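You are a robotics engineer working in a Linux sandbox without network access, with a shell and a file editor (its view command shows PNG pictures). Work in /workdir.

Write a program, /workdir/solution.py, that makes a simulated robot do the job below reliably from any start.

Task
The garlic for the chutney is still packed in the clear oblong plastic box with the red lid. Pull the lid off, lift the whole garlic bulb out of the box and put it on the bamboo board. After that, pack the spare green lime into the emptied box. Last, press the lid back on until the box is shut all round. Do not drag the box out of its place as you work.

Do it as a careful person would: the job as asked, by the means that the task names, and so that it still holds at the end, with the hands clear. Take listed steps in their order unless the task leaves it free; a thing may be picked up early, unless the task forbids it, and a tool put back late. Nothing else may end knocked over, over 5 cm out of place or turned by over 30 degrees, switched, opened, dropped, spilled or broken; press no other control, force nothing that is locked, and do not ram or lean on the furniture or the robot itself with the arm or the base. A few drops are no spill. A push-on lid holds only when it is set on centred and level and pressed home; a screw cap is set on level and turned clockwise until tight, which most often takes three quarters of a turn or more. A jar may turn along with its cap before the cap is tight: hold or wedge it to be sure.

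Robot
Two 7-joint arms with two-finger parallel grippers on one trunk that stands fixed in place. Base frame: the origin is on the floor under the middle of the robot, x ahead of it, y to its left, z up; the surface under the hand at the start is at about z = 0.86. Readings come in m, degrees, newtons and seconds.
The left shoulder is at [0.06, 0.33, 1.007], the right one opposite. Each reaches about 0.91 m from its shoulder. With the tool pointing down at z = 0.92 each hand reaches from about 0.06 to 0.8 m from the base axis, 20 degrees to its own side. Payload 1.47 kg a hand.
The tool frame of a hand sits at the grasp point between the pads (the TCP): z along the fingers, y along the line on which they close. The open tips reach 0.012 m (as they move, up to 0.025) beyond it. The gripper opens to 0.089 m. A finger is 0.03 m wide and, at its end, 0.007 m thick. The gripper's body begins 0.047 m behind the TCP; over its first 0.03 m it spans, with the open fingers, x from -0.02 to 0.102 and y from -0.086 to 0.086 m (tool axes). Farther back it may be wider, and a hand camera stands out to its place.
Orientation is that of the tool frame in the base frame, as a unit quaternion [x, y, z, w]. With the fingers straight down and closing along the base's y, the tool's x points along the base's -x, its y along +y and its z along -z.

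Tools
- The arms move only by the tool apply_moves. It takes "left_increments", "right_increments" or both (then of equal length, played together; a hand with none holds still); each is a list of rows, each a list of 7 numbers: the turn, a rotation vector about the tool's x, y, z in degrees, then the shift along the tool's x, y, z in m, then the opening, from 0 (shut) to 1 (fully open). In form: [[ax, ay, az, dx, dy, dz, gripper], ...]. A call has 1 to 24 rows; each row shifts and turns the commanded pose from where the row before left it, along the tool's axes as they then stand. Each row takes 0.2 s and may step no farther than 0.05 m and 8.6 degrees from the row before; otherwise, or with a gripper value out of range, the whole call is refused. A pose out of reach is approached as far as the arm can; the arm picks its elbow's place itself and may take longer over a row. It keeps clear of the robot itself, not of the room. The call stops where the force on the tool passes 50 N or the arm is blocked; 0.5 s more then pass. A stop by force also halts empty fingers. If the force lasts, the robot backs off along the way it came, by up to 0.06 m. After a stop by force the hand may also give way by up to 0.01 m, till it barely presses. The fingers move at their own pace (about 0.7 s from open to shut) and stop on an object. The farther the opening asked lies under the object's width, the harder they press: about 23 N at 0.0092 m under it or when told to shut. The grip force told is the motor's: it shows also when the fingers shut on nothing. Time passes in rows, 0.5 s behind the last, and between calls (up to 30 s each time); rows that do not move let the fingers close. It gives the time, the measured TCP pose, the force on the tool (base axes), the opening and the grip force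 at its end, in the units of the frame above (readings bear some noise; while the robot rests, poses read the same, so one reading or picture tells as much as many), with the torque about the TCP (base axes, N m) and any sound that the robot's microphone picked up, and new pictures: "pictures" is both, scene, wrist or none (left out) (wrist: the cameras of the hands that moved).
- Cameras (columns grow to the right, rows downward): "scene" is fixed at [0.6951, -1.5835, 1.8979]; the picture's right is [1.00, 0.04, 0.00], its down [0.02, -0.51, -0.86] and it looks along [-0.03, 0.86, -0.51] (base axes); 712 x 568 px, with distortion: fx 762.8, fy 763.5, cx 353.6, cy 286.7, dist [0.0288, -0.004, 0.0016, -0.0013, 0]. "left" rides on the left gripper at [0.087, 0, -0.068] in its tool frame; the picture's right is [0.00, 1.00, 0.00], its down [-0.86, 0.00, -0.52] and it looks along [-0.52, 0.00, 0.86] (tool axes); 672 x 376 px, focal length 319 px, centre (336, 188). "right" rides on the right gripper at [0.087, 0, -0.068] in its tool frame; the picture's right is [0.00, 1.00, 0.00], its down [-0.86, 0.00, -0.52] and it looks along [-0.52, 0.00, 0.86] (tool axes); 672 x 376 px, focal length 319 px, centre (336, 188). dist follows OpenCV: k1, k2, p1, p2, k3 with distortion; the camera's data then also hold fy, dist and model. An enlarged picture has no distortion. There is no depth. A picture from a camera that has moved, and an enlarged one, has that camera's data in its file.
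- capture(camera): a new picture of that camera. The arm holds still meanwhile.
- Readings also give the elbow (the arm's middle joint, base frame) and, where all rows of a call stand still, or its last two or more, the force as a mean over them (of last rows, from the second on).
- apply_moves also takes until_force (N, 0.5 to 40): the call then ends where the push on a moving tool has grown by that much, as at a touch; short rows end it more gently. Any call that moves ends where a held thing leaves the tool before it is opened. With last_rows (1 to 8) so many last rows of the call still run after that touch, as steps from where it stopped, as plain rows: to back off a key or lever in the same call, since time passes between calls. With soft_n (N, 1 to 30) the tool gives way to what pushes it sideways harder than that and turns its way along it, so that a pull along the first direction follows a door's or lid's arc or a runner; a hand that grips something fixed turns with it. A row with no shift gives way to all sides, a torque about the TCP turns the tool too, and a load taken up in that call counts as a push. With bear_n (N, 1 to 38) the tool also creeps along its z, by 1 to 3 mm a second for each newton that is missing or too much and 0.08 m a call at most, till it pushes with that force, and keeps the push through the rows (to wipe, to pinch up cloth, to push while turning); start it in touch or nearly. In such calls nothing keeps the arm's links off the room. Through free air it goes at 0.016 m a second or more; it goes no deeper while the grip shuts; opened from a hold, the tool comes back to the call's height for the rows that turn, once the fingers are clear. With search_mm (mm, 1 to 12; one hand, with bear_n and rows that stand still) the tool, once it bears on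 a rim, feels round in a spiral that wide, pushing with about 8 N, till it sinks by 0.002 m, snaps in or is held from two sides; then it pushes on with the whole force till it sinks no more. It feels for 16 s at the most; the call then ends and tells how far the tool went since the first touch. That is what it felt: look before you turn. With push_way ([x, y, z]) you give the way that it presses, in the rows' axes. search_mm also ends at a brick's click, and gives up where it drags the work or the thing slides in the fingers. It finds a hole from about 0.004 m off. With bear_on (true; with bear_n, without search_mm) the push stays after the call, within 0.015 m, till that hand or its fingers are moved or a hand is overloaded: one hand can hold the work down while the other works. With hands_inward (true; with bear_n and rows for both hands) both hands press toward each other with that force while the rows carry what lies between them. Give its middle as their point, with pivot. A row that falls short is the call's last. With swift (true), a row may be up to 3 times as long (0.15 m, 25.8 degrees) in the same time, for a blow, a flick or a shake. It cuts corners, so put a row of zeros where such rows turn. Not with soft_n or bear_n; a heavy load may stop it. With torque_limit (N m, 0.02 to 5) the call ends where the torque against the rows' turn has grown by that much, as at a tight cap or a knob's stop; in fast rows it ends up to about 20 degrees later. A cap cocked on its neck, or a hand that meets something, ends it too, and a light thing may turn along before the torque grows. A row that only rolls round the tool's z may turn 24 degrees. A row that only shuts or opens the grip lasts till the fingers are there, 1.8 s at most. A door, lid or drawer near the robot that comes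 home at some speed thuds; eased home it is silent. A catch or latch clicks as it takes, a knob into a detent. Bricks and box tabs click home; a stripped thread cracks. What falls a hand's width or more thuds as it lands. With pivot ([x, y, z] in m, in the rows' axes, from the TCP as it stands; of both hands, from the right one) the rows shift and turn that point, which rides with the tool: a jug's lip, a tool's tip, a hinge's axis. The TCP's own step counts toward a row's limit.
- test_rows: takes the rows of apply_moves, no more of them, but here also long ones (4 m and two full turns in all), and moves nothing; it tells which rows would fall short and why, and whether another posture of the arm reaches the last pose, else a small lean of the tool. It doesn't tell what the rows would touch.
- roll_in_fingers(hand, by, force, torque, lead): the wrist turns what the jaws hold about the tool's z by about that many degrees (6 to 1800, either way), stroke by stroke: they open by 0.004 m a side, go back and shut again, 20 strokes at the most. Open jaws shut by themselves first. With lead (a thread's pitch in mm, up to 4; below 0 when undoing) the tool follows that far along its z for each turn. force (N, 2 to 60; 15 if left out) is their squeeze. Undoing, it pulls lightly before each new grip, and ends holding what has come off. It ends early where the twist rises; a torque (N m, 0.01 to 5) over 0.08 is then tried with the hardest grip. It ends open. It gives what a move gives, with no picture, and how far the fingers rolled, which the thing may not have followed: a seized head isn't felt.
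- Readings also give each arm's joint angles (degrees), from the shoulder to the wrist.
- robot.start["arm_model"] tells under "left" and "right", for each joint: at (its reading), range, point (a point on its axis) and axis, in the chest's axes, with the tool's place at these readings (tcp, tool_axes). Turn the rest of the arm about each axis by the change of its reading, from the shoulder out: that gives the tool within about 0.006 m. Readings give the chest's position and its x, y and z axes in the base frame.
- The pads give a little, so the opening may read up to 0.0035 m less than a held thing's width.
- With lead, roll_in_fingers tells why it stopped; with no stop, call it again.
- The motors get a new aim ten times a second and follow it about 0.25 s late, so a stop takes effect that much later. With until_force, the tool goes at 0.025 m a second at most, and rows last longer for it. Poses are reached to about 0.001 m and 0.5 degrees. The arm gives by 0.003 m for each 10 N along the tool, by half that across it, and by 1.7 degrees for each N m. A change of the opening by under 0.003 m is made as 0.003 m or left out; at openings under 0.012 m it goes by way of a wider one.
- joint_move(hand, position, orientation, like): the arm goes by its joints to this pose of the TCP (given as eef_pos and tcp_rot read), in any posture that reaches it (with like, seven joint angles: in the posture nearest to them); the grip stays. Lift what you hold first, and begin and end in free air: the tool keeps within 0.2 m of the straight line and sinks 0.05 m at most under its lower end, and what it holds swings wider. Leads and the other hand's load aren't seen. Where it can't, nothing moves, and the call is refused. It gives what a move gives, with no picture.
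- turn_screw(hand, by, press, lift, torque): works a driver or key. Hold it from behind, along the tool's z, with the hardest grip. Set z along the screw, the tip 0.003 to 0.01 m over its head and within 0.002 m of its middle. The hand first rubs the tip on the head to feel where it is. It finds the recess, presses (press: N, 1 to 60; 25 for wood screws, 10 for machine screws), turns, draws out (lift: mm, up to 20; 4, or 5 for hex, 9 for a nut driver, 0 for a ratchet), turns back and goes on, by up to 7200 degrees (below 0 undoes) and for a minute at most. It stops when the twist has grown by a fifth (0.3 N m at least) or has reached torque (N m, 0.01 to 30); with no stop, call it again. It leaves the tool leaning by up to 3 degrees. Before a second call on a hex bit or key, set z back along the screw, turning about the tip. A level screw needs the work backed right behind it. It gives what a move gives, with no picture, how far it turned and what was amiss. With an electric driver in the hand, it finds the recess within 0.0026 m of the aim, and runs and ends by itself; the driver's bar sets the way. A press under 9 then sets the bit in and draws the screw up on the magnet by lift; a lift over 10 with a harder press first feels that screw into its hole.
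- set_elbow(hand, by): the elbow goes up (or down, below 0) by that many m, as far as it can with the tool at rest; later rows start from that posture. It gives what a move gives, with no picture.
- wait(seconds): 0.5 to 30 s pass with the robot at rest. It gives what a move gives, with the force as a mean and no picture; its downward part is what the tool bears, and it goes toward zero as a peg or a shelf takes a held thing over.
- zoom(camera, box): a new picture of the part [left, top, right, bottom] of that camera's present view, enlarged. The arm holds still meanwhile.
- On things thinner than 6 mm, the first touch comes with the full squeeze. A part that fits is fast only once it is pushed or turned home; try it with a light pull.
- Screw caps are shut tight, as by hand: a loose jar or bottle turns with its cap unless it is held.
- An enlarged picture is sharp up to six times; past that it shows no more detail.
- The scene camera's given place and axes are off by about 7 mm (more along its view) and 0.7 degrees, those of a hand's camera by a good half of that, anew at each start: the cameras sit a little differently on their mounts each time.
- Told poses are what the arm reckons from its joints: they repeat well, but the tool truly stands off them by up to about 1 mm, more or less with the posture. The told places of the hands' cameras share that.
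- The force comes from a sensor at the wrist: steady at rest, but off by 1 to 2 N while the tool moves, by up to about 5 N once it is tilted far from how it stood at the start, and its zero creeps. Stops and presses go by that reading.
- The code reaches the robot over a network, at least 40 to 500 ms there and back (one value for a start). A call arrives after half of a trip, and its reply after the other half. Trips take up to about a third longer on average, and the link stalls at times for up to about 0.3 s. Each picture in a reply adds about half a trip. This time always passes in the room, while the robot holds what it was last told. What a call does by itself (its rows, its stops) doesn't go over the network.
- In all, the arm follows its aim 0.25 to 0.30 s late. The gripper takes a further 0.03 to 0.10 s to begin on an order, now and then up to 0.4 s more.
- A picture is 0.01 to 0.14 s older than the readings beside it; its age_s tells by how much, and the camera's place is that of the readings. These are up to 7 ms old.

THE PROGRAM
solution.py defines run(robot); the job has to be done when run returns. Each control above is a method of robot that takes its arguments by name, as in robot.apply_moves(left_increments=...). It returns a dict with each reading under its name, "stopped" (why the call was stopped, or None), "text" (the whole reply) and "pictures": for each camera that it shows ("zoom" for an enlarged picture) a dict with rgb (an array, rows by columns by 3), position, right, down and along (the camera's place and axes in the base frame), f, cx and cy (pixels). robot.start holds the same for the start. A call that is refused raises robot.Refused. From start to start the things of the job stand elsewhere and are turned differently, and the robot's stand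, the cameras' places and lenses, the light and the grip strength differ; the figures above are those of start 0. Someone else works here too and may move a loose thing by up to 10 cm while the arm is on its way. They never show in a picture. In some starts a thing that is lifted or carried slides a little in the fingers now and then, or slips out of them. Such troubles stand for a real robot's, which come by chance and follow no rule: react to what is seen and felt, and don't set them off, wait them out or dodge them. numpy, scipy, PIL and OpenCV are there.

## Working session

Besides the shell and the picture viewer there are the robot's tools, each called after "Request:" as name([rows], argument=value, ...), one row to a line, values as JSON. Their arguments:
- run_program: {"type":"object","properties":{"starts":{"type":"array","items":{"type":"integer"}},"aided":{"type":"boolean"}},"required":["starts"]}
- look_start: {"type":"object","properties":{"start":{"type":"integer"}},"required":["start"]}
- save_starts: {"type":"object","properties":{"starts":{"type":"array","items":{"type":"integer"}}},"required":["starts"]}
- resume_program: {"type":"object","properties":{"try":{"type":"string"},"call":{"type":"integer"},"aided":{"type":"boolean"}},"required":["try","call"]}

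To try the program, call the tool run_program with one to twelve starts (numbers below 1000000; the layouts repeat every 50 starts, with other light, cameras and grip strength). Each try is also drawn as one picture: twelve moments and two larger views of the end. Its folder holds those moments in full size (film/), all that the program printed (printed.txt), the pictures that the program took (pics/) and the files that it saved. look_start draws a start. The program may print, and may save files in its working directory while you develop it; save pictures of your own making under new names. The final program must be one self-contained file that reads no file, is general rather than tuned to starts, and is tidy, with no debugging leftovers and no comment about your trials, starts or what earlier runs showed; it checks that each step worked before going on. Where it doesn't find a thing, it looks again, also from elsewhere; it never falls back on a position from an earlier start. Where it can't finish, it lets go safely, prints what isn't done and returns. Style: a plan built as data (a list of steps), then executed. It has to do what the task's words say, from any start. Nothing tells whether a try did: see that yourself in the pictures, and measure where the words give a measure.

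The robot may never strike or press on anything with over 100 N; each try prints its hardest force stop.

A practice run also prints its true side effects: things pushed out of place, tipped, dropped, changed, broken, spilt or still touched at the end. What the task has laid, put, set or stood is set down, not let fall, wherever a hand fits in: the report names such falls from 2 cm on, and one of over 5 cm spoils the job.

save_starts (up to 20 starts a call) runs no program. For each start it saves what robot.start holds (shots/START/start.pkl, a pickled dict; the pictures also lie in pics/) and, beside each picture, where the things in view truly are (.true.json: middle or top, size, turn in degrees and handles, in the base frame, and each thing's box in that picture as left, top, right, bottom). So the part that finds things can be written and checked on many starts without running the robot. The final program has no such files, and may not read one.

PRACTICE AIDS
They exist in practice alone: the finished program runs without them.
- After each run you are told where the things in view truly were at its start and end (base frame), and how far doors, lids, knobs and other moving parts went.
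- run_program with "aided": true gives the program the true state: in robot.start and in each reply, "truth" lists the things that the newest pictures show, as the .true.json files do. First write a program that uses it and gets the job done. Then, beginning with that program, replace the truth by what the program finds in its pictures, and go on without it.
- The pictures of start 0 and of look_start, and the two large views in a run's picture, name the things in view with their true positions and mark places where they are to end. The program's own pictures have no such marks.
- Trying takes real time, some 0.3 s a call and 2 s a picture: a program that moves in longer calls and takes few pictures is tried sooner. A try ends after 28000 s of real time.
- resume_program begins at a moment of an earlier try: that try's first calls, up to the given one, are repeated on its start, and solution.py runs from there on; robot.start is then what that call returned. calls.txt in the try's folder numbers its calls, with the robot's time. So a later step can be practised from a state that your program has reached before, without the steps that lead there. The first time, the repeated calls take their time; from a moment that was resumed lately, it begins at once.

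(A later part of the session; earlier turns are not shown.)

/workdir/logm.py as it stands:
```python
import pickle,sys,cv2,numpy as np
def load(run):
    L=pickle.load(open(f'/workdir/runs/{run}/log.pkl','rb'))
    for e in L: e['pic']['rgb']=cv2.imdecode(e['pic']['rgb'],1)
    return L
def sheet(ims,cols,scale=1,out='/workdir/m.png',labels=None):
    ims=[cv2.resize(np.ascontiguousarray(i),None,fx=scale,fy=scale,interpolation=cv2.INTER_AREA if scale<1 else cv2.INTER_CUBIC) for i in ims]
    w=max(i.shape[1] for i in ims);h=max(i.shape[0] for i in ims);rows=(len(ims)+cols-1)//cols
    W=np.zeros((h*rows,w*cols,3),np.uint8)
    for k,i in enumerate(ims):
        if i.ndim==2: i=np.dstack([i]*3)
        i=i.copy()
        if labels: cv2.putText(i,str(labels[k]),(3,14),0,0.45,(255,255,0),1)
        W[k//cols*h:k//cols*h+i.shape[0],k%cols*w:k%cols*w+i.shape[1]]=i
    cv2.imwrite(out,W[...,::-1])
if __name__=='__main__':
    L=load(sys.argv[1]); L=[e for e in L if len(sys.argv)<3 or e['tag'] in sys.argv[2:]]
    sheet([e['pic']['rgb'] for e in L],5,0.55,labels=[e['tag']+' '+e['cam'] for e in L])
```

```bash
cd /workdir && ls shots/0 shots/0/pics; python - <<'E'
import json,glob
for f in sorted(glob.glob('shots/0/pics/*.true.json'))[:1]+sorted(glob.glob('shots/0/pics/*scene*.true.json')):
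    d=json.load(open(f))
    for t in (d if isinstance(d,list) else d.get('things',d)):
        print(t)
E
grep -c . runs/008_start3/printed.txt; grep -lE "left the tool" runs/*/printed.txt runs/*/calls.txt; cat runs/008_start3/printed.txt | cut -c1-200 | tail -30
```

```text
shots/0:
pics
start.pkl

shots/0/pics:
000_left.json
000_left.png
000_left.true.json
000_right.json
000_right.png
000_right.true.json
000_scene.json
000_scene.png
000_scene.true.json
{'name': 'food box', 'centre': [0.53, -0.02, 0.89], 'size': [0.162, 0.09, 0.061], 'yaw': 0.0, 'tilt': 0, 'foot_top_z': [0.86, 0.921], 'box': [183, 159, 247, 242]}
{'name': 'garlic bulb', 'centre': [0.529, -0.021, 0.89], 'size': [0.056, 0.056, 0.052], 'yaw': -90.0, 'tilt': 3, 'foot_top_z': [0.862, 0.918]}
{'name': 'bamboo board', 'centre': [0.813, -0.165, 0.869], 'size': [0.46, 0.31, 0.018], 'yaw': -94.0, 'tilt': 0, 'foot_top_z': [0.86, 0.878], 'box': [0, 266, 293, 376]}
{'name': 'lime', 'centre': [0.454, 0.244, 0.884], 'corners': [[0.479, 0.256, 0.881], [0.452, 0.271, 0.88], [0.429, 0.233, 0.886], [0.458, 0.218, 0.879]], 'top_z': 0.907, 'box': [389, 140, 435, 183]}
{'name': 'food box', 'top': [0.53, -0.02, 0.864], 'size': [0.13, 0.058], 'yaw': 0.0}
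{'name': 'lid', 'centre': [0.53, -0.02, 0.919], 'size': [0.17, 0.098, 0.017], 'yaw': 0.0, 'tilt': 0, 'foot_top_z': [0.911, 0.928], 'box': [145, 163, 248, 282]}
{'name': 'garlic clove', 'centre': [0.682, 0.192, 0.87], 'size': [0.027, 0.015, 0.011], 'yaw': -142.0, 'tilt': 0, 'foot_top_z': [0.864, 0.875], 'box': [358, 277, 370, 289]}
{'name': 'food box', 'centre': [0.53, -0.02, 0.89], 'size': [0.162, 0.09, 0.061], 'yaw': 0.0, 'tilt': 0, 'foot_top_z': [0.86, 0.921], 'box': [273, 309, 336, 327]}
{'name': 'garlic bulb', 'centre': [0.529, -0.021, 0.89], 'size': [0.056, 0.056, 0.052], 'yaw': -90.0, 'tilt': 3, 'foot_top_z': [0.862, 0.918], 'box': [294, 311, 316, 321]}
{'name': 'bamboo board', 'centre': [0.813, -0.165, 0.869], 'size': [0.46, 0.31, 0.018], 'yaw': -94.0, 'tilt': 0, 'foot_top_z': [0.86, 0.878], 'box': [345, 294, 498, 428]}
{'name': 'lime', 'centre': [0.454, 0.244, 0.884], 'corners': [[0.479, 0.256, 0.881], [0.452, 0.271, 0.88], [0.429, 0.233, 0.886], [0.458, 0.218, 0.879]], 'top_z': 0.907, 'box': [277, 248, 296, 266]}
{'name': 'food box', 'top': [0.53, -0.02, 0.864], 'size': [0.13, 0.058], 'yaw': 0.0}
{'name': 'lid', 'centre': [0.53, -0.02, 0.919], 'size': [0.17, 0.098, 0.017], 'yaw': 0.0, 'tilt': 0, 'foot_top_z': [0.911, 0.928], 'box': [268, 283, 341, 312]}
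{'name': 'garlic clove', 'centre': [0.682, 0.192, 0.87], 'size': [0.027, 0.015, 0.011], 'yaw': -142.0, 'tilt': 0, 'foot_top_z': [0.864, 0.875], 'box': [364, 270, 373, 275]}
95
runs/008_start8/printed.txt
runs/012_start8/printed.txt
runs/015_start19/printed.txt
runs/015_start22/printed.txt
runs/015_start3/printed.txt
 t=117.6 left p=[ 0.5294 -0.0206  0.9855] z=[-0.001 -0.001 -1.   ] y=[ 1.    -0.003 -0.001] F=[0.2, 0.3, -0.4] M=[-0.02, 0.03, 0.01] w=0.0433 gf=24.2 stop=None
   MOVED limeover lime [0.585, 0.302, 0.955] -> [0.529, -0.021, 0.977] None None
 t=118.8 left p=[ 0.5311 -0.0212  0.9399] z=[-0.001 -0.001 -1.   ] y=[ 1.    -0.003 -0.001] F=[0.0, -0.2, -0.4] M=[0.05, 0.01, 0.01] w=0.0433 gf=24.2 stop=None
 t=122.6 left p=[ 0.5313 -0.0209  0.8992] z=[-0.004 -0.001 -1.   ] y=[ 1.    -0.003 -0.004] F=[0.0, 0.1, 0.8] M=[0.01, 0.02, 0.01] w=0.0433 gf=23.8 stop=stopped in row 16 (left hand): the force on the
 t=124.3 left p=[ 0.5312 -0.0209  0.8992] z=[-0.004 -0.001 -1.   ] y=[ 1.    -0.003 -0.004] F=[0.2, 0.1, 0.2] M=[0.0, 0.03, 0.01] w=0.0713 gf=0.1 stop=None
 t=126.0 left p=[ 0.53   -0.0211  1.0408] z=[ 0.006  0.    -1.   ] y=[1.    0.007 0.006] F=[0.0, 0.3, 0.2] M=[-0.02, 0.02, 0.01] w=0.0713 gf=0.0 stop=None
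   MOVED limedown lime [0.529, -0.021, 0.977] -> [0.52, -0.029, 0.888] None None
 t=129.2 left p=[0.531  0.1289 1.119 ] z=[ 0.     0.004 -1.   ] y=[-0.004 -1.    -0.004] F=[-0.2, 0.2, -0.2] M=[0.0, -0.02, 0.02] w=0.0713 gf=0.0 stop=None
 t=130.9 left p=[0.5798 0.2899 1.1496] z=[-0.002  0.    -1.   ] y=[-0.002 -1.     0.   ] F=[-0.4, -0.3, 0.2] M=[0.03, -0.07, 0.01] w=0.0713 gf=0.1 stop=None
 t=133.3 right p=[ 0.5552 -0.0202  1.0994] z=[ 0.     0.002 -1.   ] y=[-0.002 -1.    -0.002] F=[-0.3, -0.2, 0.0] M=[0.02, -0.03, -0.01] w=0.036 gf=0.1 stop=None
 t=134.9 right p=[ 0.5327 -0.1666  1.0504] z=[ 0.002  0.002 -1.   ] y=[ 0.002 -1.    -0.002] F=[-0.1, 0.1, 0.4] M=[-0.01, 0.0, 0.0] w=0.036 gf=0.0 stop=None
 t=136.7 right p=[ 0.5068 -0.2111  0.9256] z=[-0.004 -0.002 -1.   ] y=[-0.02  -1.     0.002] F=[-0.2, -0.1, 0.0] M=[0.0, -0.01, -0.01] w=0.036 gf=0.0 stop=None
 t=137.7 right p=[ 0.5082 -0.2096  0.9203] z=[-0.002 -0.002 -1.   ] y=[-0.02  -1.     0.002] F=[-0.1, -0.4, 0.3] M=[0.06, 0.0, 0.0] w=0.036 gf=0.0 stop=None
 t=140.1 right p=[ 0.5078 -0.2103  0.9074] z=[ 0.004  0.002 -1.   ] y=[-0.01  -1.    -0.002] F=[-0.2, -0.2, 0.7] M=[0.02, 0.02, 0.0] w=0.036 gf=0.0 stop=stopped in row 8 (right hand): the force on the
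 t=142.0 right p=[ 0.5082 -0.2098  0.9081] z=[ 0.004  0.004 -1.   ] y=[-0.01  -1.    -0.004] F=[0.3, 0.0, 2.7] M=[0.07, -0.01, -0.01] w=0.012 gf=28.0 stop=None
 t=143.6 right p=[ 0.507  -0.2097  0.9815] z=[ 0.002  0.002 -1.   ] y=[-0.01  -1.    -0.002] F=[0.1, -0.2, -0.2] M=[0.0, 0.01, 0.0] w=0.012 gf=27.8 stop=None
 t=145.9 right p=[ 0.5306 -0.0647  0.975 ] z=[ 0.002 -0.002 -1.   ] y=[-0.002 -1.     0.002] F=[0.0, -0.4, -0.3] M=[0.05, 0.01, -0.01] w=0.012 gf=27.8 stop=None
   MOVED lidover lid [0.508, -0.166, 0.878] -> [0.53, -0.022, 0.945] 0.0 0
 t=147.7 right p=[ 0.5312 -0.0636  0.9652] z=[ 0.002 -0.002 -1.   ] y=[-0.004 -1.     0.002] F=[0.0, -0.1, 0.0] M=[-0.01, 0.02, -0.01] w=0.012 gf=27.9 stop=None
 t=149.7 right p=[ 0.5304 -0.0627  0.959 ] z=[ 0.004 -0.002 -1.   ] y=[-0.004 -1.     0.002] F=[0.0, -0.2, 0.7] M=[-0.02, -0.01, -0.01] w=0.012 gf=27.1 stop=stopped in row 7 (right hand): the force on
 t=151.3 right p=[ 0.5304 -0.0627  0.959 ] z=[ 0.004 -0.002 -1.   ] y=[-0.004 -1.     0.002] F=[0.1, 0.0, 0.2] M=[-0.01, 0.02, 0.0] w=0.036 gf=0.1 stop=None
 t=152.8 right p=[ 0.5549 -0.0218  1.0994] z=[-0.004  0.004 -1.   ] y=[ 0.004 -1.    -0.004] F=[0.0, -0.3, -0.4] M=[0.04, 0.0, 0.01] w=0.0 gf=21.8 stop=None
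   MOVED lidloose lid [0.53, -0.022, 0.945] -> [0.53, -0.021, 0.921] 0.0 0
 t=154.6 right p=[ 0.5306 -0.0211  0.9602] z=[-0.006 -0.008 -1.   ] y=[ 0.006 -1.     0.008] F=[0.1, -0.2, 0.1] M=[0.01, 0.03, 0.0] w=0.0 gf=22.0 stop=None
 t=157.9 right p=[ 0.5324 -0.02    0.9476] z=[ 0.006  0.01  -1.   ] y=[-0.004 -1.    -0.01 ] F=[-3.8, -3.7, 17.1] M=[-0.08, 0.24, 0.02] w=0.0 gf=22.4 stop=None
     ['heard: snap']
 t=159.6 right p=[ 0.555  -0.0217  1.0876] z=[ 0.004  0.002 -1.   ] y=[-0.002 -1.    -0.002] F=[0.0, -0.4, 0.2] M=[0.04, 0.01, 0.0] w=0.0883 gf=0.0 stop=None
   MOVED shut food box [0.531, -0.021, 0.89] -> [0.531, -0.029, 0.89] 1.0 0
   MOVED shut lime [0.52, -0.029, 0.888] -> [0.521, -0.036, 0.888] None None
   MOVED shut lid [0.53, -0.021, 0.921] -> [0.531, -0.029, 0.919] 1.0 0
```

```bash
cd /workdir && for s in 1 3 19 22; do echo == $s; grep -hE "take_lid(/feel|/grasp)? r" runs/015_start$s/printed.txt | sed -e 's/stopped in row \([0-9]*\) (right hand): the force on the tool changed by as much as was asked; the/F\1/' -e 's/ey=[-0-9.]*//' | cut -c1-170 | head -24; done | head -100; ls runs/005_start0/pics runs/006_start0/pics | head -60
```

```text
== 1
    36 t=71.6 open_box/take_lid r p=[0.5447, -0.0126, 0.9568] hd=0.1 tl=0.4 F=[-0.2, -0.4, 0.2] w=0.036   
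    37 t=73.6 open_box/take_lid/feel r p=[0.5454, -0.0125, 0.9484] hd=0.1 tl=0.5 F=[-0.3, -0.4, 0.7] w=0.0355  STOP F7  
    38 t=74.5 open_box/take_lid r p=[0.5454, -0.0126, 0.9491] hd=0.1 tl=0.4 F=[-0.2, -0.3, 0.0] w=0.036   
    39 t=76.3 open_box/take_lid/grasp r p=[0.5455, -0.0126, 0.9494] hd=0.0 tl=0.4 F=[-0.2, -0.3, 0.3] w=0.012   
    40 t=78.6 open_box/take_lid r p=[0.545, -0.0129, 0.9651] hd=0.1 tl=0.4 F=[0.0, -0.4, -0.6] w=0.012   ['heard: pop']
    62 t=117.5 set_lid_on/take_lid r p=[0.5548, -0.1646, 0.9158] hd=-0.0 tl=0.3 F=[-0.5, -0.7, 0.4] w=0.036   
    63 t=119.4 set_lid_on/take_lid/feel r p=[0.5547, -0.1647, 0.9073] hd=-0.0 tl=0.4 F=[-0.2, -0.5, 0.6] w=0.036  STOP F6  
    64 t=120.3 set_lid_on/take_lid r p=[0.5542, -0.1649, 0.9084] hd=-0.0 tl=0.3 F=[-0.2, -0.2, 0.1] w=0.036   
    65 t=122.0 set_lid_on/take_lid/grasp r p=[0.5543, -0.1648, 0.9085] hd=-0.0 tl=0.3 F=[0.1, -0.4, 0.4] w=0.012   
    66 t=124.3 set_lid_on/take_lid r p=[0.5547, -0.1652, 0.9241] hd=-0.0 tl=0.3 F=[-0.2, -0.6, -0.3] w=0.012   
   106 t=191.5 open_box/take_lid r p=[0.5453, -0.0136, 0.9568] hd=0.8 tl=0.4 F=[-0.3, -0.5, -0.1] w=0.0355   
   107 t=193.5 open_box/take_lid/feel r p=[0.5453, -0.0137, 0.9483] hd=0.8 tl=0.4 F=[-0.3, -0.5, 0.9] w=0.0355  STOP F6  
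   108 t=194.4 open_box/take_lid r p=[0.5451, -0.0138, 0.9493] hd=0.8 tl=0.4 F=[-0.2, -0.3, 0.0] w=0.0355   
   109 t=196.2 open_box/take_lid/grasp r p=[0.5451, -0.0133, 0.9495] hd=0.8 tl=0.5 F=[-0.1, 1.4, -0.2] w=0.012   
   110 t=198.4 open_box/take_lid r p=[0.5449, -0.0134, 0.9652] hd=0.8 tl=0.4 F=[0.0, -0.2, -0.5] w=0.012   ['heard: pop']
   132 t=237.4 set_lid_on/take_lid r p=[0.5587, -0.1651, 0.914] hd=0.9 tl=0.5 F=[0.0, -0.4, 0.0] w=0.0355   
   133 t=239.2 set_lid_on/take_lid/feel r p=[0.559, -0.165, 0.9074] hd=0.9 tl=0.5 F=[-0.2, -0.5, 0.7] w=0.0355  STOP F6  
   134 t=240.1 set_lid_on/take_lid r p=[0.5592, -0.1648, 0.9082] hd=0.9 tl=0.5 F=[-0.2, -0.4, -0.2] w=0.0355   
   135 t=241.8 set_lid_on/take_lid/grasp r p=[0.5593, -0.1648, 0.9084] hd=0.9 tl=0.4 F=[-0.4, -0.3, 0.1] w=0.012   
   136 t=244.1 set_lid_on/take_lid r p=[0.559, -0.1649, 0.924] hd=0.9 tl=0.4 F=[-0.1, -0.3, -0.2] w=0.012   
   159 t=278.3 open_box/take_lid r p=[0.5822, -0.0181, 0.9566] hd=0.5 tl=7.0 F=[0.3, 0.1, 0.0] w=0.0355   
   160 t=280.3 open_box/take_lid/feel r p=[0.5818, -0.0171, 0.9483] hd=0.5 tl=7.0 F=[-0.2, -0.4, 0.1] w=0.0355  STOP F6  
   161 t=281.2 open_box/take_lid r p=[0.5821, -0.0172, 0.9497] hd=0.5 tl=7.0 F=[-0.2, -0.1, -0.4] w=0.0355   
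   162 t=282.9 open_box/take_lid/grasp r p=[0.5821, -0.0172, 0.9498] hd=0.5 tl=7.0 F=[-0.1, -0.1, -0.1] w=0.0125   
== 3
    36 t=70.4 open_box/take_lid r p=[0.4937, -0.0585, 0.9564] hd=-0.1 tl=0.6 F=[-0.1, -0.2, 0.1] w=0.036   
    37 t=72.3 open_box/take_lid/feel r p=[0.4937, -0.0588, 0.9482] hd=-0.2 tl=0.6 F=[-0.2, -0.2, 1.0] w=0.036  STOP F6  
    38 t=73.2 open_box/take_lid r p=[0.4935, -0.059, 0.9491] hd=-0.2 tl=0.6 F=[-0.2, 0.0, 0.1] w=0.036   
    39 t=74.9 open_box/take_lid/grasp r p=[0.4941, -0.0606, 0.9489] hd=-0.2 tl=0.6 F=[0.3, -3.1, 0.4] w=0.012   ['heard: pop']
    40 t=77.2 open_box/take_lid r p=[0.4934, -0.0588, 0.9649] hd=-0.2 tl=0.6 F=[0.0, -0.1, -0.2] w=0.012   
    62 t=109.0 open_box/take_lid r p=[0.5056, -0.1244, 0.9293] hd=21.6 tl=32.6 F=[0.9, -0.2, -1.7] w=0.0356   
    63 t=111.1 open_box/take_lid/feel r p=[0.5062, -0.1194, 0.9223] hd=21.6 tl=32.6 F=[0.8, -0.3, -1.5] w=0.036  STOP F7  
    64 t=112.0 open_box/take_lid r p=[0.5056, -0.1195, 0.9225] hd=21.6 tl=32.6 F=[0.7, -0.4, -1.6] w=0.0356   
    65 t=113.7 open_box/take_lid/grasp r p=[0.5056, -0.1195, 0.9233] hd=21.6 tl=32.6 F=[1.0, -0.3, -1.7] w=0.012   
    66 t=116.0 open_box/take_lid r p=[0.5057, -0.1196, 0.939] hd=21.6 tl=32.6 F=[0.7, -0.3, -2.2] w=0.012   
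    84 t=146.3 set_lid_on/take_lid r p=[0.5043, -0.2572, 0.9164] hd=0.5 tl=0.3 F=[0.1, 0.0, 0.5] w=0.0356   
    85 t=148.3 set_lid_on/take_lid/feel r p=[0.504, -0.2569, 0.9075] hd=0.5 tl=0.4 F=[-0.2, -0.3, 0.8] w=0.0356  STOP F6  
    86 t=149.2 set_lid_on/take_lid r p=[0.504, -0.257, 0.9086] hd=0.5 tl=0.4 F=[0.2, -0.2, 0.2] w=0.0356   
    87 t=150.8 set_lid_on/take_lid/grasp r p=[0.5041, -0.257, 0.9086] hd=0.5 tl=0.4 F=[0.2, -0.1, 0.2] w=0.012   
    88 t=153.1 set_lid_on/take_lid r p=[0.504, -0.2568, 0.9242] hd=0.5 tl=0.4 F=[0.0, -0.1, -0.2] w=0.012   
   111 t=186.2 open_box/take_lid r p=[0.5228, -0.0662, 0.9611] hd=-0.6 tl=9.7 F=[0.6, 0.1, -0.2] w=0.036   
   112 t=188.0 open_box/take_lid/feel r p=[0.5236, -0.0645, 0.9538] hd=-0.7 tl=9.9 F=[0.6, 0.1, 0.3] w=0.036  STOP F6  
   113 t=188.9 open_box/take_lid r p=[0.5235, -0.0647, 0.9547] hd=-0.7 tl=9.9 F=[0.3, 0.1, -0.2] w=0.036   
   114 t=190.6 open_box/take_lid/grasp r p=[0.5236, -0.0646, 0.9551] hd=-0.5 tl=9.9 F=[0.2, 0.0, 0.2] w=0.012   
   115 t=192.9 open_box/take_lid r p=[0.5233, -0.0648, 0.9708] hd=-0.7 tl=9.9 F=[0.1, 0.3, -0.6] w=0.012   
   142 t=232.8 set_lid_on/take_lid r p=[0.4838, -0.1875, 0.9151] hd=-5.5 tl=0.3 F=[0.2, -0.1, 0.3] w=0.0356   
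   143 t=234.7 set_lid_on/take_lid/feel r p=[0.484, -0.1872, 0.9074] hd=-5.5 tl=0.5 F=[0.0, -0.2, 0.7] w=0.0356  STOP F6  
   144 t=235.6 set_lid_on/take_lid r p=[0.484, -0.1871, 0.9082] hd=-5.5 tl=0.3 F=[0.3, -0.1, 0.3] w=0.0356   
   145 t=237.1 set_lid_on/take_lid/grasp r p=[0.484, -0.1871, 0.9083] hd=-5.5 tl=0.3 F=[0.3, -0.2, 0.3] w=0.012   
== 19
    36 t=82.1 open_box/take_lid r p=[0.3915, -0.0633, 0.9565] hd=0.0 tl=0.3 F=[0.2, 0.2, 0.2] w=0.0357   
    37 t=84.4 open_box/take_lid/feel r p=[0.392, -0.0629, 0.9486] hd=0.0 tl=0.3 F=[0.0, 0.1, 0.7] w=0.0357  STOP F6  
    38 t=85.6 open_box/take_lid r p=[0.3918, -0.0629, 0.9495] hd=0.0 tl=0.4 F=[0.2, 0.5, 0.1] w=0.0357   
    39 t=87.6 open_box/take_lid/grasp r p=[0.3918, -0.0632, 0.9494] hd=0.1 tl=0.3 F=[0.5, -0.5, 0.7] w=0.0119   
    40 t=90.2 open_box/take_lid r p=[0.3919, -0.0636, 0.9654] hd=0.0 tl=0.3 F=[0.1, 0.3, -0.7] w=0.0119   ['heard: pop']
    62 t=135.8 set_lid_on/take_lid r p=[0.4024, -0.2099, 0.9153] hd=0.0 tl=0.3 F=[0.0, -0.2, 0.2] w=0.0354   
    63 t=137.9 set_lid_on/take_lid/feel r p=[0.4028, -0.2098, 0.9074] hd=-0.0 tl=0.4 F=[0.0, 0.3, 0.7] w=0.0354  STOP F6  
    64 t=139.2 set_lid_on/take_lid r p=[0.4029, -0.2098, 0.9085] hd=-0.0 tl=0.4 F=[0.2, 0.1, 0.1] w=0.0354   
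    65 t=141.2 set_lid_on/take_lid/grasp r p=[0.403, -0.2098, 0.9085] hd=-0.0 tl=0.4 F=[0.2, 0.1, 0.2] w=0.0119   
    66 t=143.8 set_lid_on/take_lid r p=[0.4027, -0.2099, 0.9244] hd=-0.0 tl=0.4 F=[-0.1, 0.2, -0.2] w=0.0119   
   106 t=220.0 open_box/take_lid r p=[0.3953, -0.0631, 0.9564] hd=-0.3 tl=0.4 F=[0.0, 0.8, -0.1] w=0.0354   
   107 t=222.3 open_box/take_lid/feel r p=[0.3955, -0.063, 0.9483] hd=-0.3 tl=0.4 F=[-0.1, 0.4, 0.6] w=0.0354  STOP F7  
   108 t=223.5 open_box/take_lid r p=[0.3954, -0.063, 0.9493] hd=-0.3 tl=0.4 F=[0.1, 0.4, 0.1] w=0.0354   
   109 t=225.5 open_box/take_lid/grasp r p=[0.3955, -0.0632, 0.9494] hd=-0.2 tl=0.4 F=[-0.1, -0.8, -0.1] w=0.0119   
   110 t=228.1 open_box/take_lid r p=[0.395, -0.063, 0.9655] hd=-0.3 tl=0.4 F=[-0.3, 0.5, -0.5] w=0.0119   ['heard: pop']
   132 t=273.8 set_lid_on/take_lid r p=[0.4027, -0.2134, 0.9159] hd=-0.5 tl=0.3 F=[0.3, 0.6, -0.2] w=0.0357   
   133 t=276.0 set_lid_on/take_lid/feel r p=[0.4033, -0.2132, 0.9075] hd=-0.5 tl=0.4 F=[0.1, 0.6, 0.0] w=0.0357  STOP F6  
   134 t=277.2 set_lid_on/take_lid r p=[0.4033, -0.2131, 0.9086] hd=-0.5 tl=0.4 F=[0.1, 0.4, -0.5] w=0.0357   
   135 t=279.2 set_lid_on/take_lid/grasp r p=[0.4034, -0.2131, 0.9085] hd=-0.5 tl=0.4 F=[0.2, 0.4, -0.4] w=0.0119   
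   136 t=281.9 set_lid_on/take_lid r p=[0.4033, -0.2132, 0.9245] hd=-0.5 tl=0.4 F=[0.1, 0.7, -0.8] w=0.0119   
   159 t=323.6 open_box/take_lid r p=[0.4326, -0.0652, 0.9585] hd=-0.2 tl=4.0 F=[0.3, 0.4, -0.1] w=0.0357   
   160 t=325.7 open_box/take_lid/feel r p=[0.4327, -0.0645, 0.9501] hd=-0.2 tl=4.0 F=[0.4, 0.5, -0.1] w=0.0357  STOP F6  ['heard: snap']
   161 t=326.9 open_box/take_lid r p=[0.4328, -0.0645, 0.9515] hd=-0.2 tl=4.0 F=[0.2, 0.4, -0.2] w=0.0357   
   162 t=328.8 open_box/take_lid/grasp r p=[0.4328, -0.0644, 0.9518] hd=-0.2 tl=4.2 F=[0.0, 0.7, 0.7] w=0.0119   
== 22
    36 t=75.0 open_box/take_lid r p=[0.4476, -0.0102, 0.9563] hd=-0.2 tl=0.6 F=[-0.2, 0.2, -0.1] w=0.036   
    37 t=77.0 open_box/take_lid/feel r p=[0.4479, -0.0096, 0.9484] hd=-0.2 tl=0.6 F=[-0.3, -0.4, 0.7] w=0.036  STOP F6  
    38 t=78.0 open_box/take_lid r p=[0.4478, -0.0096, 0.9492] hd=-0.2 tl=0.6 F=[-0.1, 0.2, -0.1] w=0.036   
    39 t=79.8 open_box/take_lid/grasp r p=[0.4484, -0.0109, 0.949] hd=-0.1 tl=0.3 F=[-0.2, -2.9, 0.1] w=0.012   ['heard: pop']
    40 t=82.4 open_box/take_lid r p=[0.4478, -0.0099, 0.9652] hd=-0.2 tl=0.6 F=[0.0, 0.1, -0.6] w=0.012   
    62 t=123.2 set_lid_on/take_lid r p=[0.4592, -0.16, 0.9153] hd=0.3 tl=0.3 F=[-0.2, -0.1, -0.2] w=0.0352   
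    63 t=125.1 set_lid_on/take_lid/feel r p=[0.4593, -0.1595, 0.9078] hd=0.2 tl=0.3 F=[0.1, 0.2, 0.4] w=0.0352  STOP F6  
    64 t=126.1 set_lid_on/take_lid r p=[0.4592, -0.1596, 0.9088] hd=0.2 tl=0.3 F=[-0.2, 0.0, 0.0] w=0.0352   
    65 t=127.9 set_lid_on/take_lid/grasp r p=[0.4593, -0.1596, 0.9088] hd=0.2 tl=0.3 F=[-0.3, -0.1, 0.0] w=0.012   
    66 t=130.2 set_lid_on/take_lid r p=[0.4594, -0.1597, 0.9246] hd=0.2 tl=0.3 F=[0.1, 0.0, -0.4] w=0.012   
    90 t=167.5 set_lid_on/take_lid r p=[0.4686, -0.1739, 0.9163] hd=3.2 tl=0.3 F=[-0.2, 0.1, -0.1] w=0.0356   
    91 t=169.5 set_lid_on/take_lid/feel r p=[0.4689, -0.1737, 0.9076] hd=3.2 tl=0.3 F=[-0.4, -0.1, 0.3] w=0.0356  STOP F6  
    92 t=170.5 set_lid_on/take_lid r p=[0.4691, -0.1738, 0.9085] hd=3.2 tl=0.2 F=[0.0, 0.2, 0.1] w=0.0356   
    93 t=172.3 set_lid_on/take_lid/grasp r p=[0.469, -0.1739, 0.9085] hd=3.2 tl=0.2 F=[0.0, 0.1, 0.5] w=0.012   
    94 t=174.8 set_lid_on/take_lid r p=[0.4683, -0.174, 0.9241] hd=3.2 tl=0.2 F=[-0.1, 0.0, -0.5] w=0.012   
   134 t=243.2 open_box/take_lid r p=[0.4492, -0.0091, 0.9585] hd=0.2 tl=0.7 F=[0.2, -0.1, 0.6] w=0.0352   
   135 t=245.3 open_box/take_lid/feel r p=[0.449, -0.0087, 0.9497] hd=0.2 tl=0.7 F=[-0.2, -0.3, 1.1] w=0.0352  STOP F7  
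   136 t=246.3 open_box/take_lid r p=[0.4487, -0.0087, 0.9506] hd=0.3 tl=0.6 F=[0.1, 0.2, 0.3] w=0.0352   
   137 t=247.8 open_box/take_lid/grasp r p=[0.4492, -0.0098, 0.9508] hd=0.2 tl=0.5 F=[0.2, -2.4, 0.5] w=0.012   ['heard: pop']
   138 t=250.2 open_box/take_lid r p=[0.4485, -0.0088, 0.9667] hd=0.3 tl=0.7 F=[-0.1, 0.0, -0.2] w=0.012   
   160 t=290.4 set_lid_on/take_lid r p=[0.4605, -0.1605, 0.9146] hd=0.5 tl=0.5 F=[0.1, 0.1, 0.1] w=0.0356   
   161 t=292.3 set_lid_on/take_lid/feel r p=[0.4603, -0.1605, 0.9074] hd=0.5 tl=0.5 F=[0.2, 0.1, 0.7] w=0.0356  STOP F6  
   162 t=293.3 set_lid_on/take_lid r p=[0.4602, -0.1605, 0.9085] hd=0.5 tl=0.5 F=[0.1, 0.2, 0.1] w=0.0356   
   163 t=295.2 set_lid_on/take_lid/grasp r p=[0.4604, -0.1604, 0.9087] hd=0.5 tl=0.5 F=[0.1, 0.1, 0.1] w=0.012   
runs/005_start0/pics:
000_left.json
000_left.png
000_right.json
000_right.png
000_scene.json
000_scene.png
022_left.json
022_left.png
022_scene.json
022_scene.png
023_left.json
023_left.png
023_scene.json
023_scene.png
024_zoom.json
024_zoom.png
025_left.json
025_left.png
025_scene.json
025_scene.png
027_right.json
027_right.png
027_scene.json
027_scene.png
028_zoom.json
028_zoom.png
029_right.json
029_right.png
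029_scene.json
029_scene.png
030_zoom.json
030_zoom.png
041_zoom.json
041_zoom.png

runs/006_start0/pics:
000_left.json
000_left.png
000_right.json
000_right.png
000_scene.json
000_scene.png
005_left.json
005_left.png
007_zoom.json
007_zoom.png
012_right.json
012_right.png
014_zoom.json
014_zoom.png
020_zoom.json
020_zoom.png
024_zoom.json
024_zoom.png
027_zoom.json
027_zoom.png
```

```bash
cd /workdir && grep -n -B8 -A4 "left the tool" runs/008_start8/printed.txt runs/012_start8/printed.txt | cut -c1-260 | head -70; cat runs/015_start3/calls.txt | sed -n 36,46p | cut -c1-300
```

```text
runs/008_start8/printed.txt-72- t=131.1 left p=[0.3805 0.178  1.1209] z=[-0.006 -0.002 -1.   ] y=[-0.006 -1.     0.002] F=[0.1, 0.0, 0.1] M=[0.0, 0.01, 0.0] w=0.0711 gf=0.2 stop=None
runs/008_start8/printed.txt-73- t=132.6 left p=[0.4294 0.2913 1.1497] z=[ 0.002  0.002 -1.   ] y=[ 0.002 -1.    -0.002] F=[0.3, 0.0, 0.0] M=[0.01, 0.03, 0.01] w=0.0711 gf=0.0 stop=None
runs/008_start8/printed.txt-74- t=134.9 right p=[0.4048 0.0288 1.101 ] z=[-0.002  0.004 -1.   ] y=[-0.    -1.    -0.004] F=[-0.2, -0.2, 0.1] M=[0.01, -0.03, 0.0] w=0.036 gf=0.1 stop=None
runs/008_start8/printed.txt-75- t=137.2 right p=[ 0.3814 -0.1163  1.0502] z=[-0.002 -0.004 -1.   ] y=[ 0.002 -1.     0.004] F=[0.2, 0.0, -0.1] M=[0.01, 0.03, 0.0] w=0.036 gf=0.1 stop=None
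runs/008_start8/printed.txt-76- t=139.0 right p=[ 0.356  -0.1615  0.925 ] z=[ 0.002  0.004 -1.   ] y=[ 0.002 -1.    -0.004] F=[0.2, -0.2, 0.1] M=[0.03, 0.03, 0.0] w=0.036 gf=0.0 stop=None
runs/008_start8/printed.txt-77- t=140.0 right p=[ 0.3566 -0.1611  0.9194] z=[ 0.004 -0.006 -1.   ] y=[ 0.002 -1.     0.006] F=[0.2, 0.1, -0.2] M=[-0.01, 0.02, 0.0] w=0.036 gf=0.0 stop=None
runs/008_start8/printed.txt-78- t=142.5 right p=[ 0.3568 -0.1606  0.9074] z=[ 0.004 -0.006 -1.   ] y=[ 0.002 -1.     0.006] F=[0.1, 0.2, 0.0] M=[-0.03, 0.05, 0.0] w=0.036 gf=0.0 stop=stopped in row 9 (right hand): the force on the tool changed by as muc
runs/008_start8/printed.txt-79- t=144.4 right p=[ 0.357  -0.1605  0.9083] z=[ 0.006 -0.004 -1.   ] y=[-0.008 -1.     0.004] F=[0.8, 0.3, 1.9] M=[0.05, 0.03, -0.01] w=0.012 gf=27.7 stop=None
runs/008_start8/printed.txt:80: t=146.1 right p=[ 0.3573 -0.1614  0.9823] z=[-0.    -0.002 -1.   ] y=[-0.006 -1.     0.002] F=[0.3, 0.3, -0.3] M=[-0.04, 0.05, 0.0] w=0.0 gf=21.7 stop=stopped in row 4 (right hand): the held thing left the tool; the comma
runs/008_start8/printed.txt-81- t=148.4 right p=[ 0.3804 -0.0157  0.9753] z=[-0.004  0.002 -1.   ] y=[-0.    -1.    -0.002] F=[0.3, 0.4, -0.1] M=[-0.05, 0.04, 0.0] w=0.0 gf=22.7 stop=None
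runs/008_start8/printed.txt-82-   MOVED lidover lid [0.356, -0.117, 0.878] -> [0.355, -0.178, 0.878] -1.0 0
runs/008_start8/printed.txt-83- t=150.2 right p=[ 0.3793 -0.0131  0.9647] z=[ 0.006 -0.006 -1.   ] y=[-0.    -1.     0.006] F=[0.2, -0.2, 0.0] M=[0.03, 0.02, 0.0] w=0.0 gf=22.0 stop=None
runs/008_start8/printed.txt-84- t=152.3 right p=[ 0.3805 -0.013   0.9502] z=[-0.006  0.002 -1.   ] y=[-0.    -1.    -0.002] F=[0.4, 0.2, 0.2] M=[-0.02, 0.05, 0.0] w=0.0 gf=22.2 stop=None
--
runs/012_start8/printed.txt-18-   T lid [0.357, -0.118, 0.923] 0.0 0 [0.914, 0.932]
runs/012_start8/printed.txt-19-   T garlic bulb [0.585, 0.053, 0.904] 150.0 3 [0.876, 0.932]
runs/012_start8/printed.txt-20-   T lime [0.372, 0.021, 0.888] None None None
runs/012_start8/printed.txt-21- t=154.5 right p=[ 0.3577 -0.1608  0.9621] z=[ 0.004 -0.006 -1.   ] y=[-0.008 -1.     0.006] F=[0.2, 0.0, -0.5] M=[-0.02, 0.03, -0.01] w=0.012 gf=28.6 stop=None
runs/012_start8/printed.txt-22-   T food box [0.38, 0.029, 0.89] 0.0 0 [0.86, 0.921]
runs/012_start8/printed.txt-23-   T lid [0.358, -0.118, 0.932] 0.0 0 [0.924, 0.941]
runs/012_start8/printed.txt-24-   T garlic bulb [0.585, 0.053, 0.904] 150.0 3 [0.876, 0.932]
runs/012_start8/printed.txt-25-   T lime [0.372, 0.021, 0.888] None None None
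runs/012_start8/printed.txt:26: t=156.4 right p=[ 0.3565 -0.1607  0.9746] z=[ 0.006 -0.004 -1.   ] y=[-0.008 -1.     0.004] F=[0.2, -0.2, -0.3] M=[0.03, 0.03, -0.01] w=0.0 gf=22.0 stop=stopped in row 5 (right hand): the held thing left the tool; the comma
runs/012_start8/printed.txt-27-   T food box [0.38, 0.029, 0.89] 0.0 0 [0.86, 0.921]
runs/012_start8/printed.txt-28-   T lid [0.342, -0.144, 0.878] 9.0 0 [0.87, 0.887]
runs/012_start8/printed.txt-29-   T garlic bulb [0.585, 0.053, 0.904] 150.0 3 [0.876, 0.932]
runs/012_start8/printed.txt-30-   T lime [0.372, 0.021, 0.888] None None None
36 70.4 s apply_moves
37 72.3 s apply_moves
38 73.2 s apply_moves
39 74.9 s apply_moves
40 77.2 s apply_moves
41 77.4 s capture
42 79.0 s apply_moves
43 80.0 s apply_moves
44 81.5 s apply_moves
45 83.2 s apply_moves
46 84.1 s apply_moves
```

```bash
cd /workdir && python - <<'E'
import cv2,glob
from logm import sheet
fs=sorted(glob.glob('runs/005_start0/pics/*zoom.png'))+sorted(glob.glob('runs/006_start0/pics/*zoom.png'))
sheet([cv2.imread(f)[...,::-1] for f in fs],3,0.9,labels=[f[5:] for f in fs])
E
```

```text
(no output)
```

View /workdir/m.png

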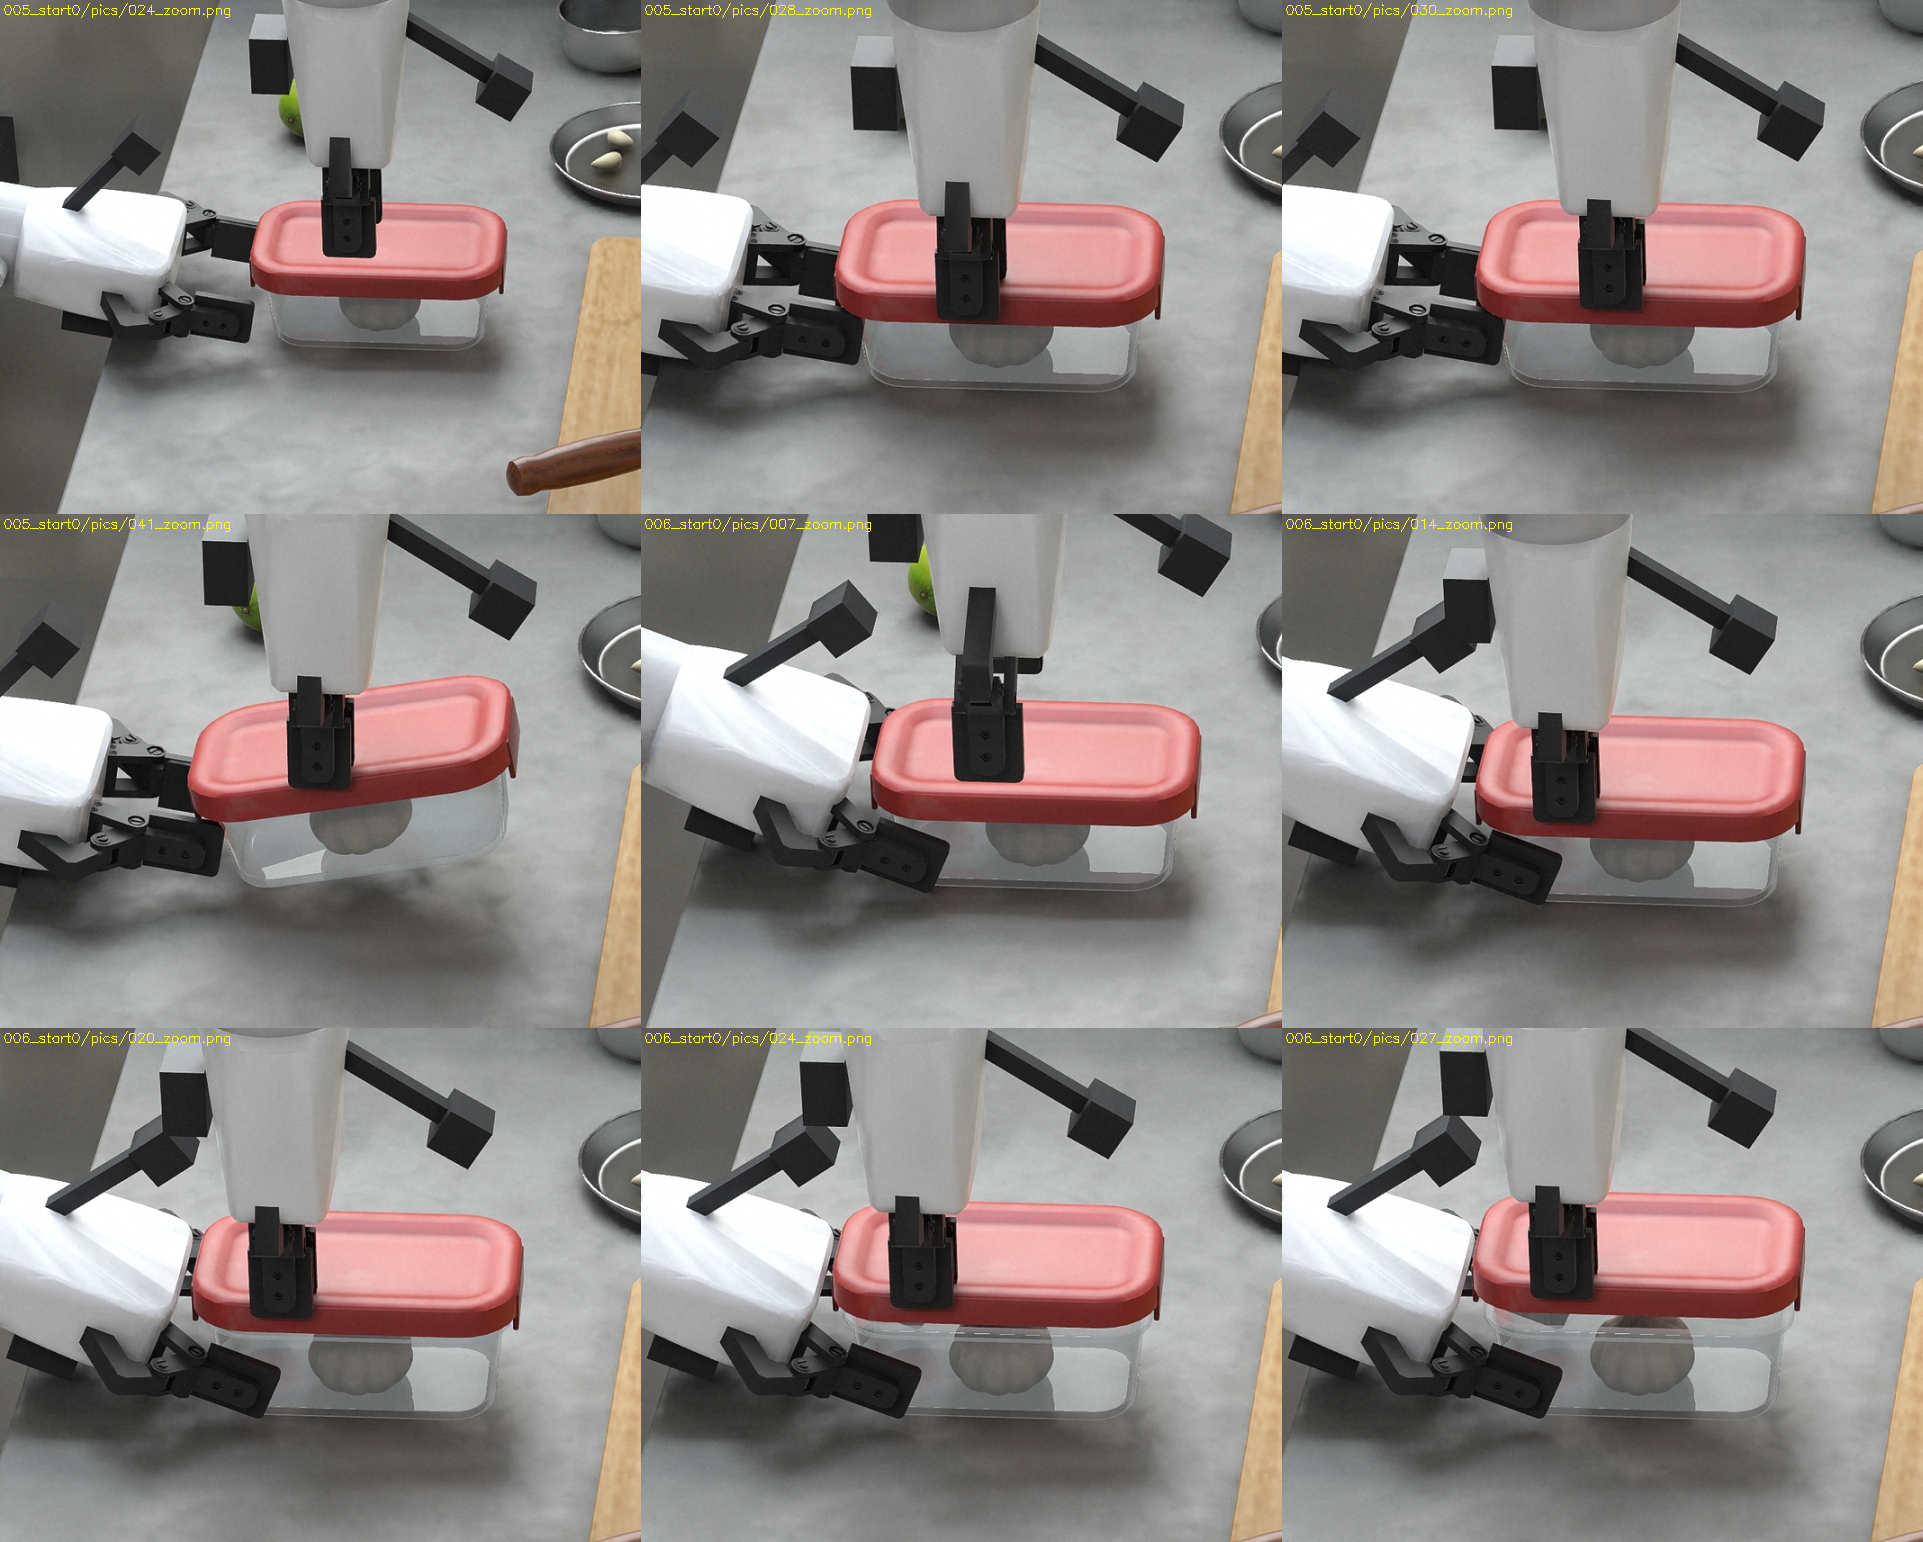

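```bash
cd /workdir && python - <<'E'
from logm import *
L=load('015_start3')
S=[e for e in L if 'lid_in_hand' in e['tag'] or e['tag'].startswith('set_lid_on/view')][:9]
sheet([e['pic']['rgb'] for e in S],3,0.95,labels=[e['tag']+' '+str(e['n']) for e in S])
E
```

```text
(no output)
```

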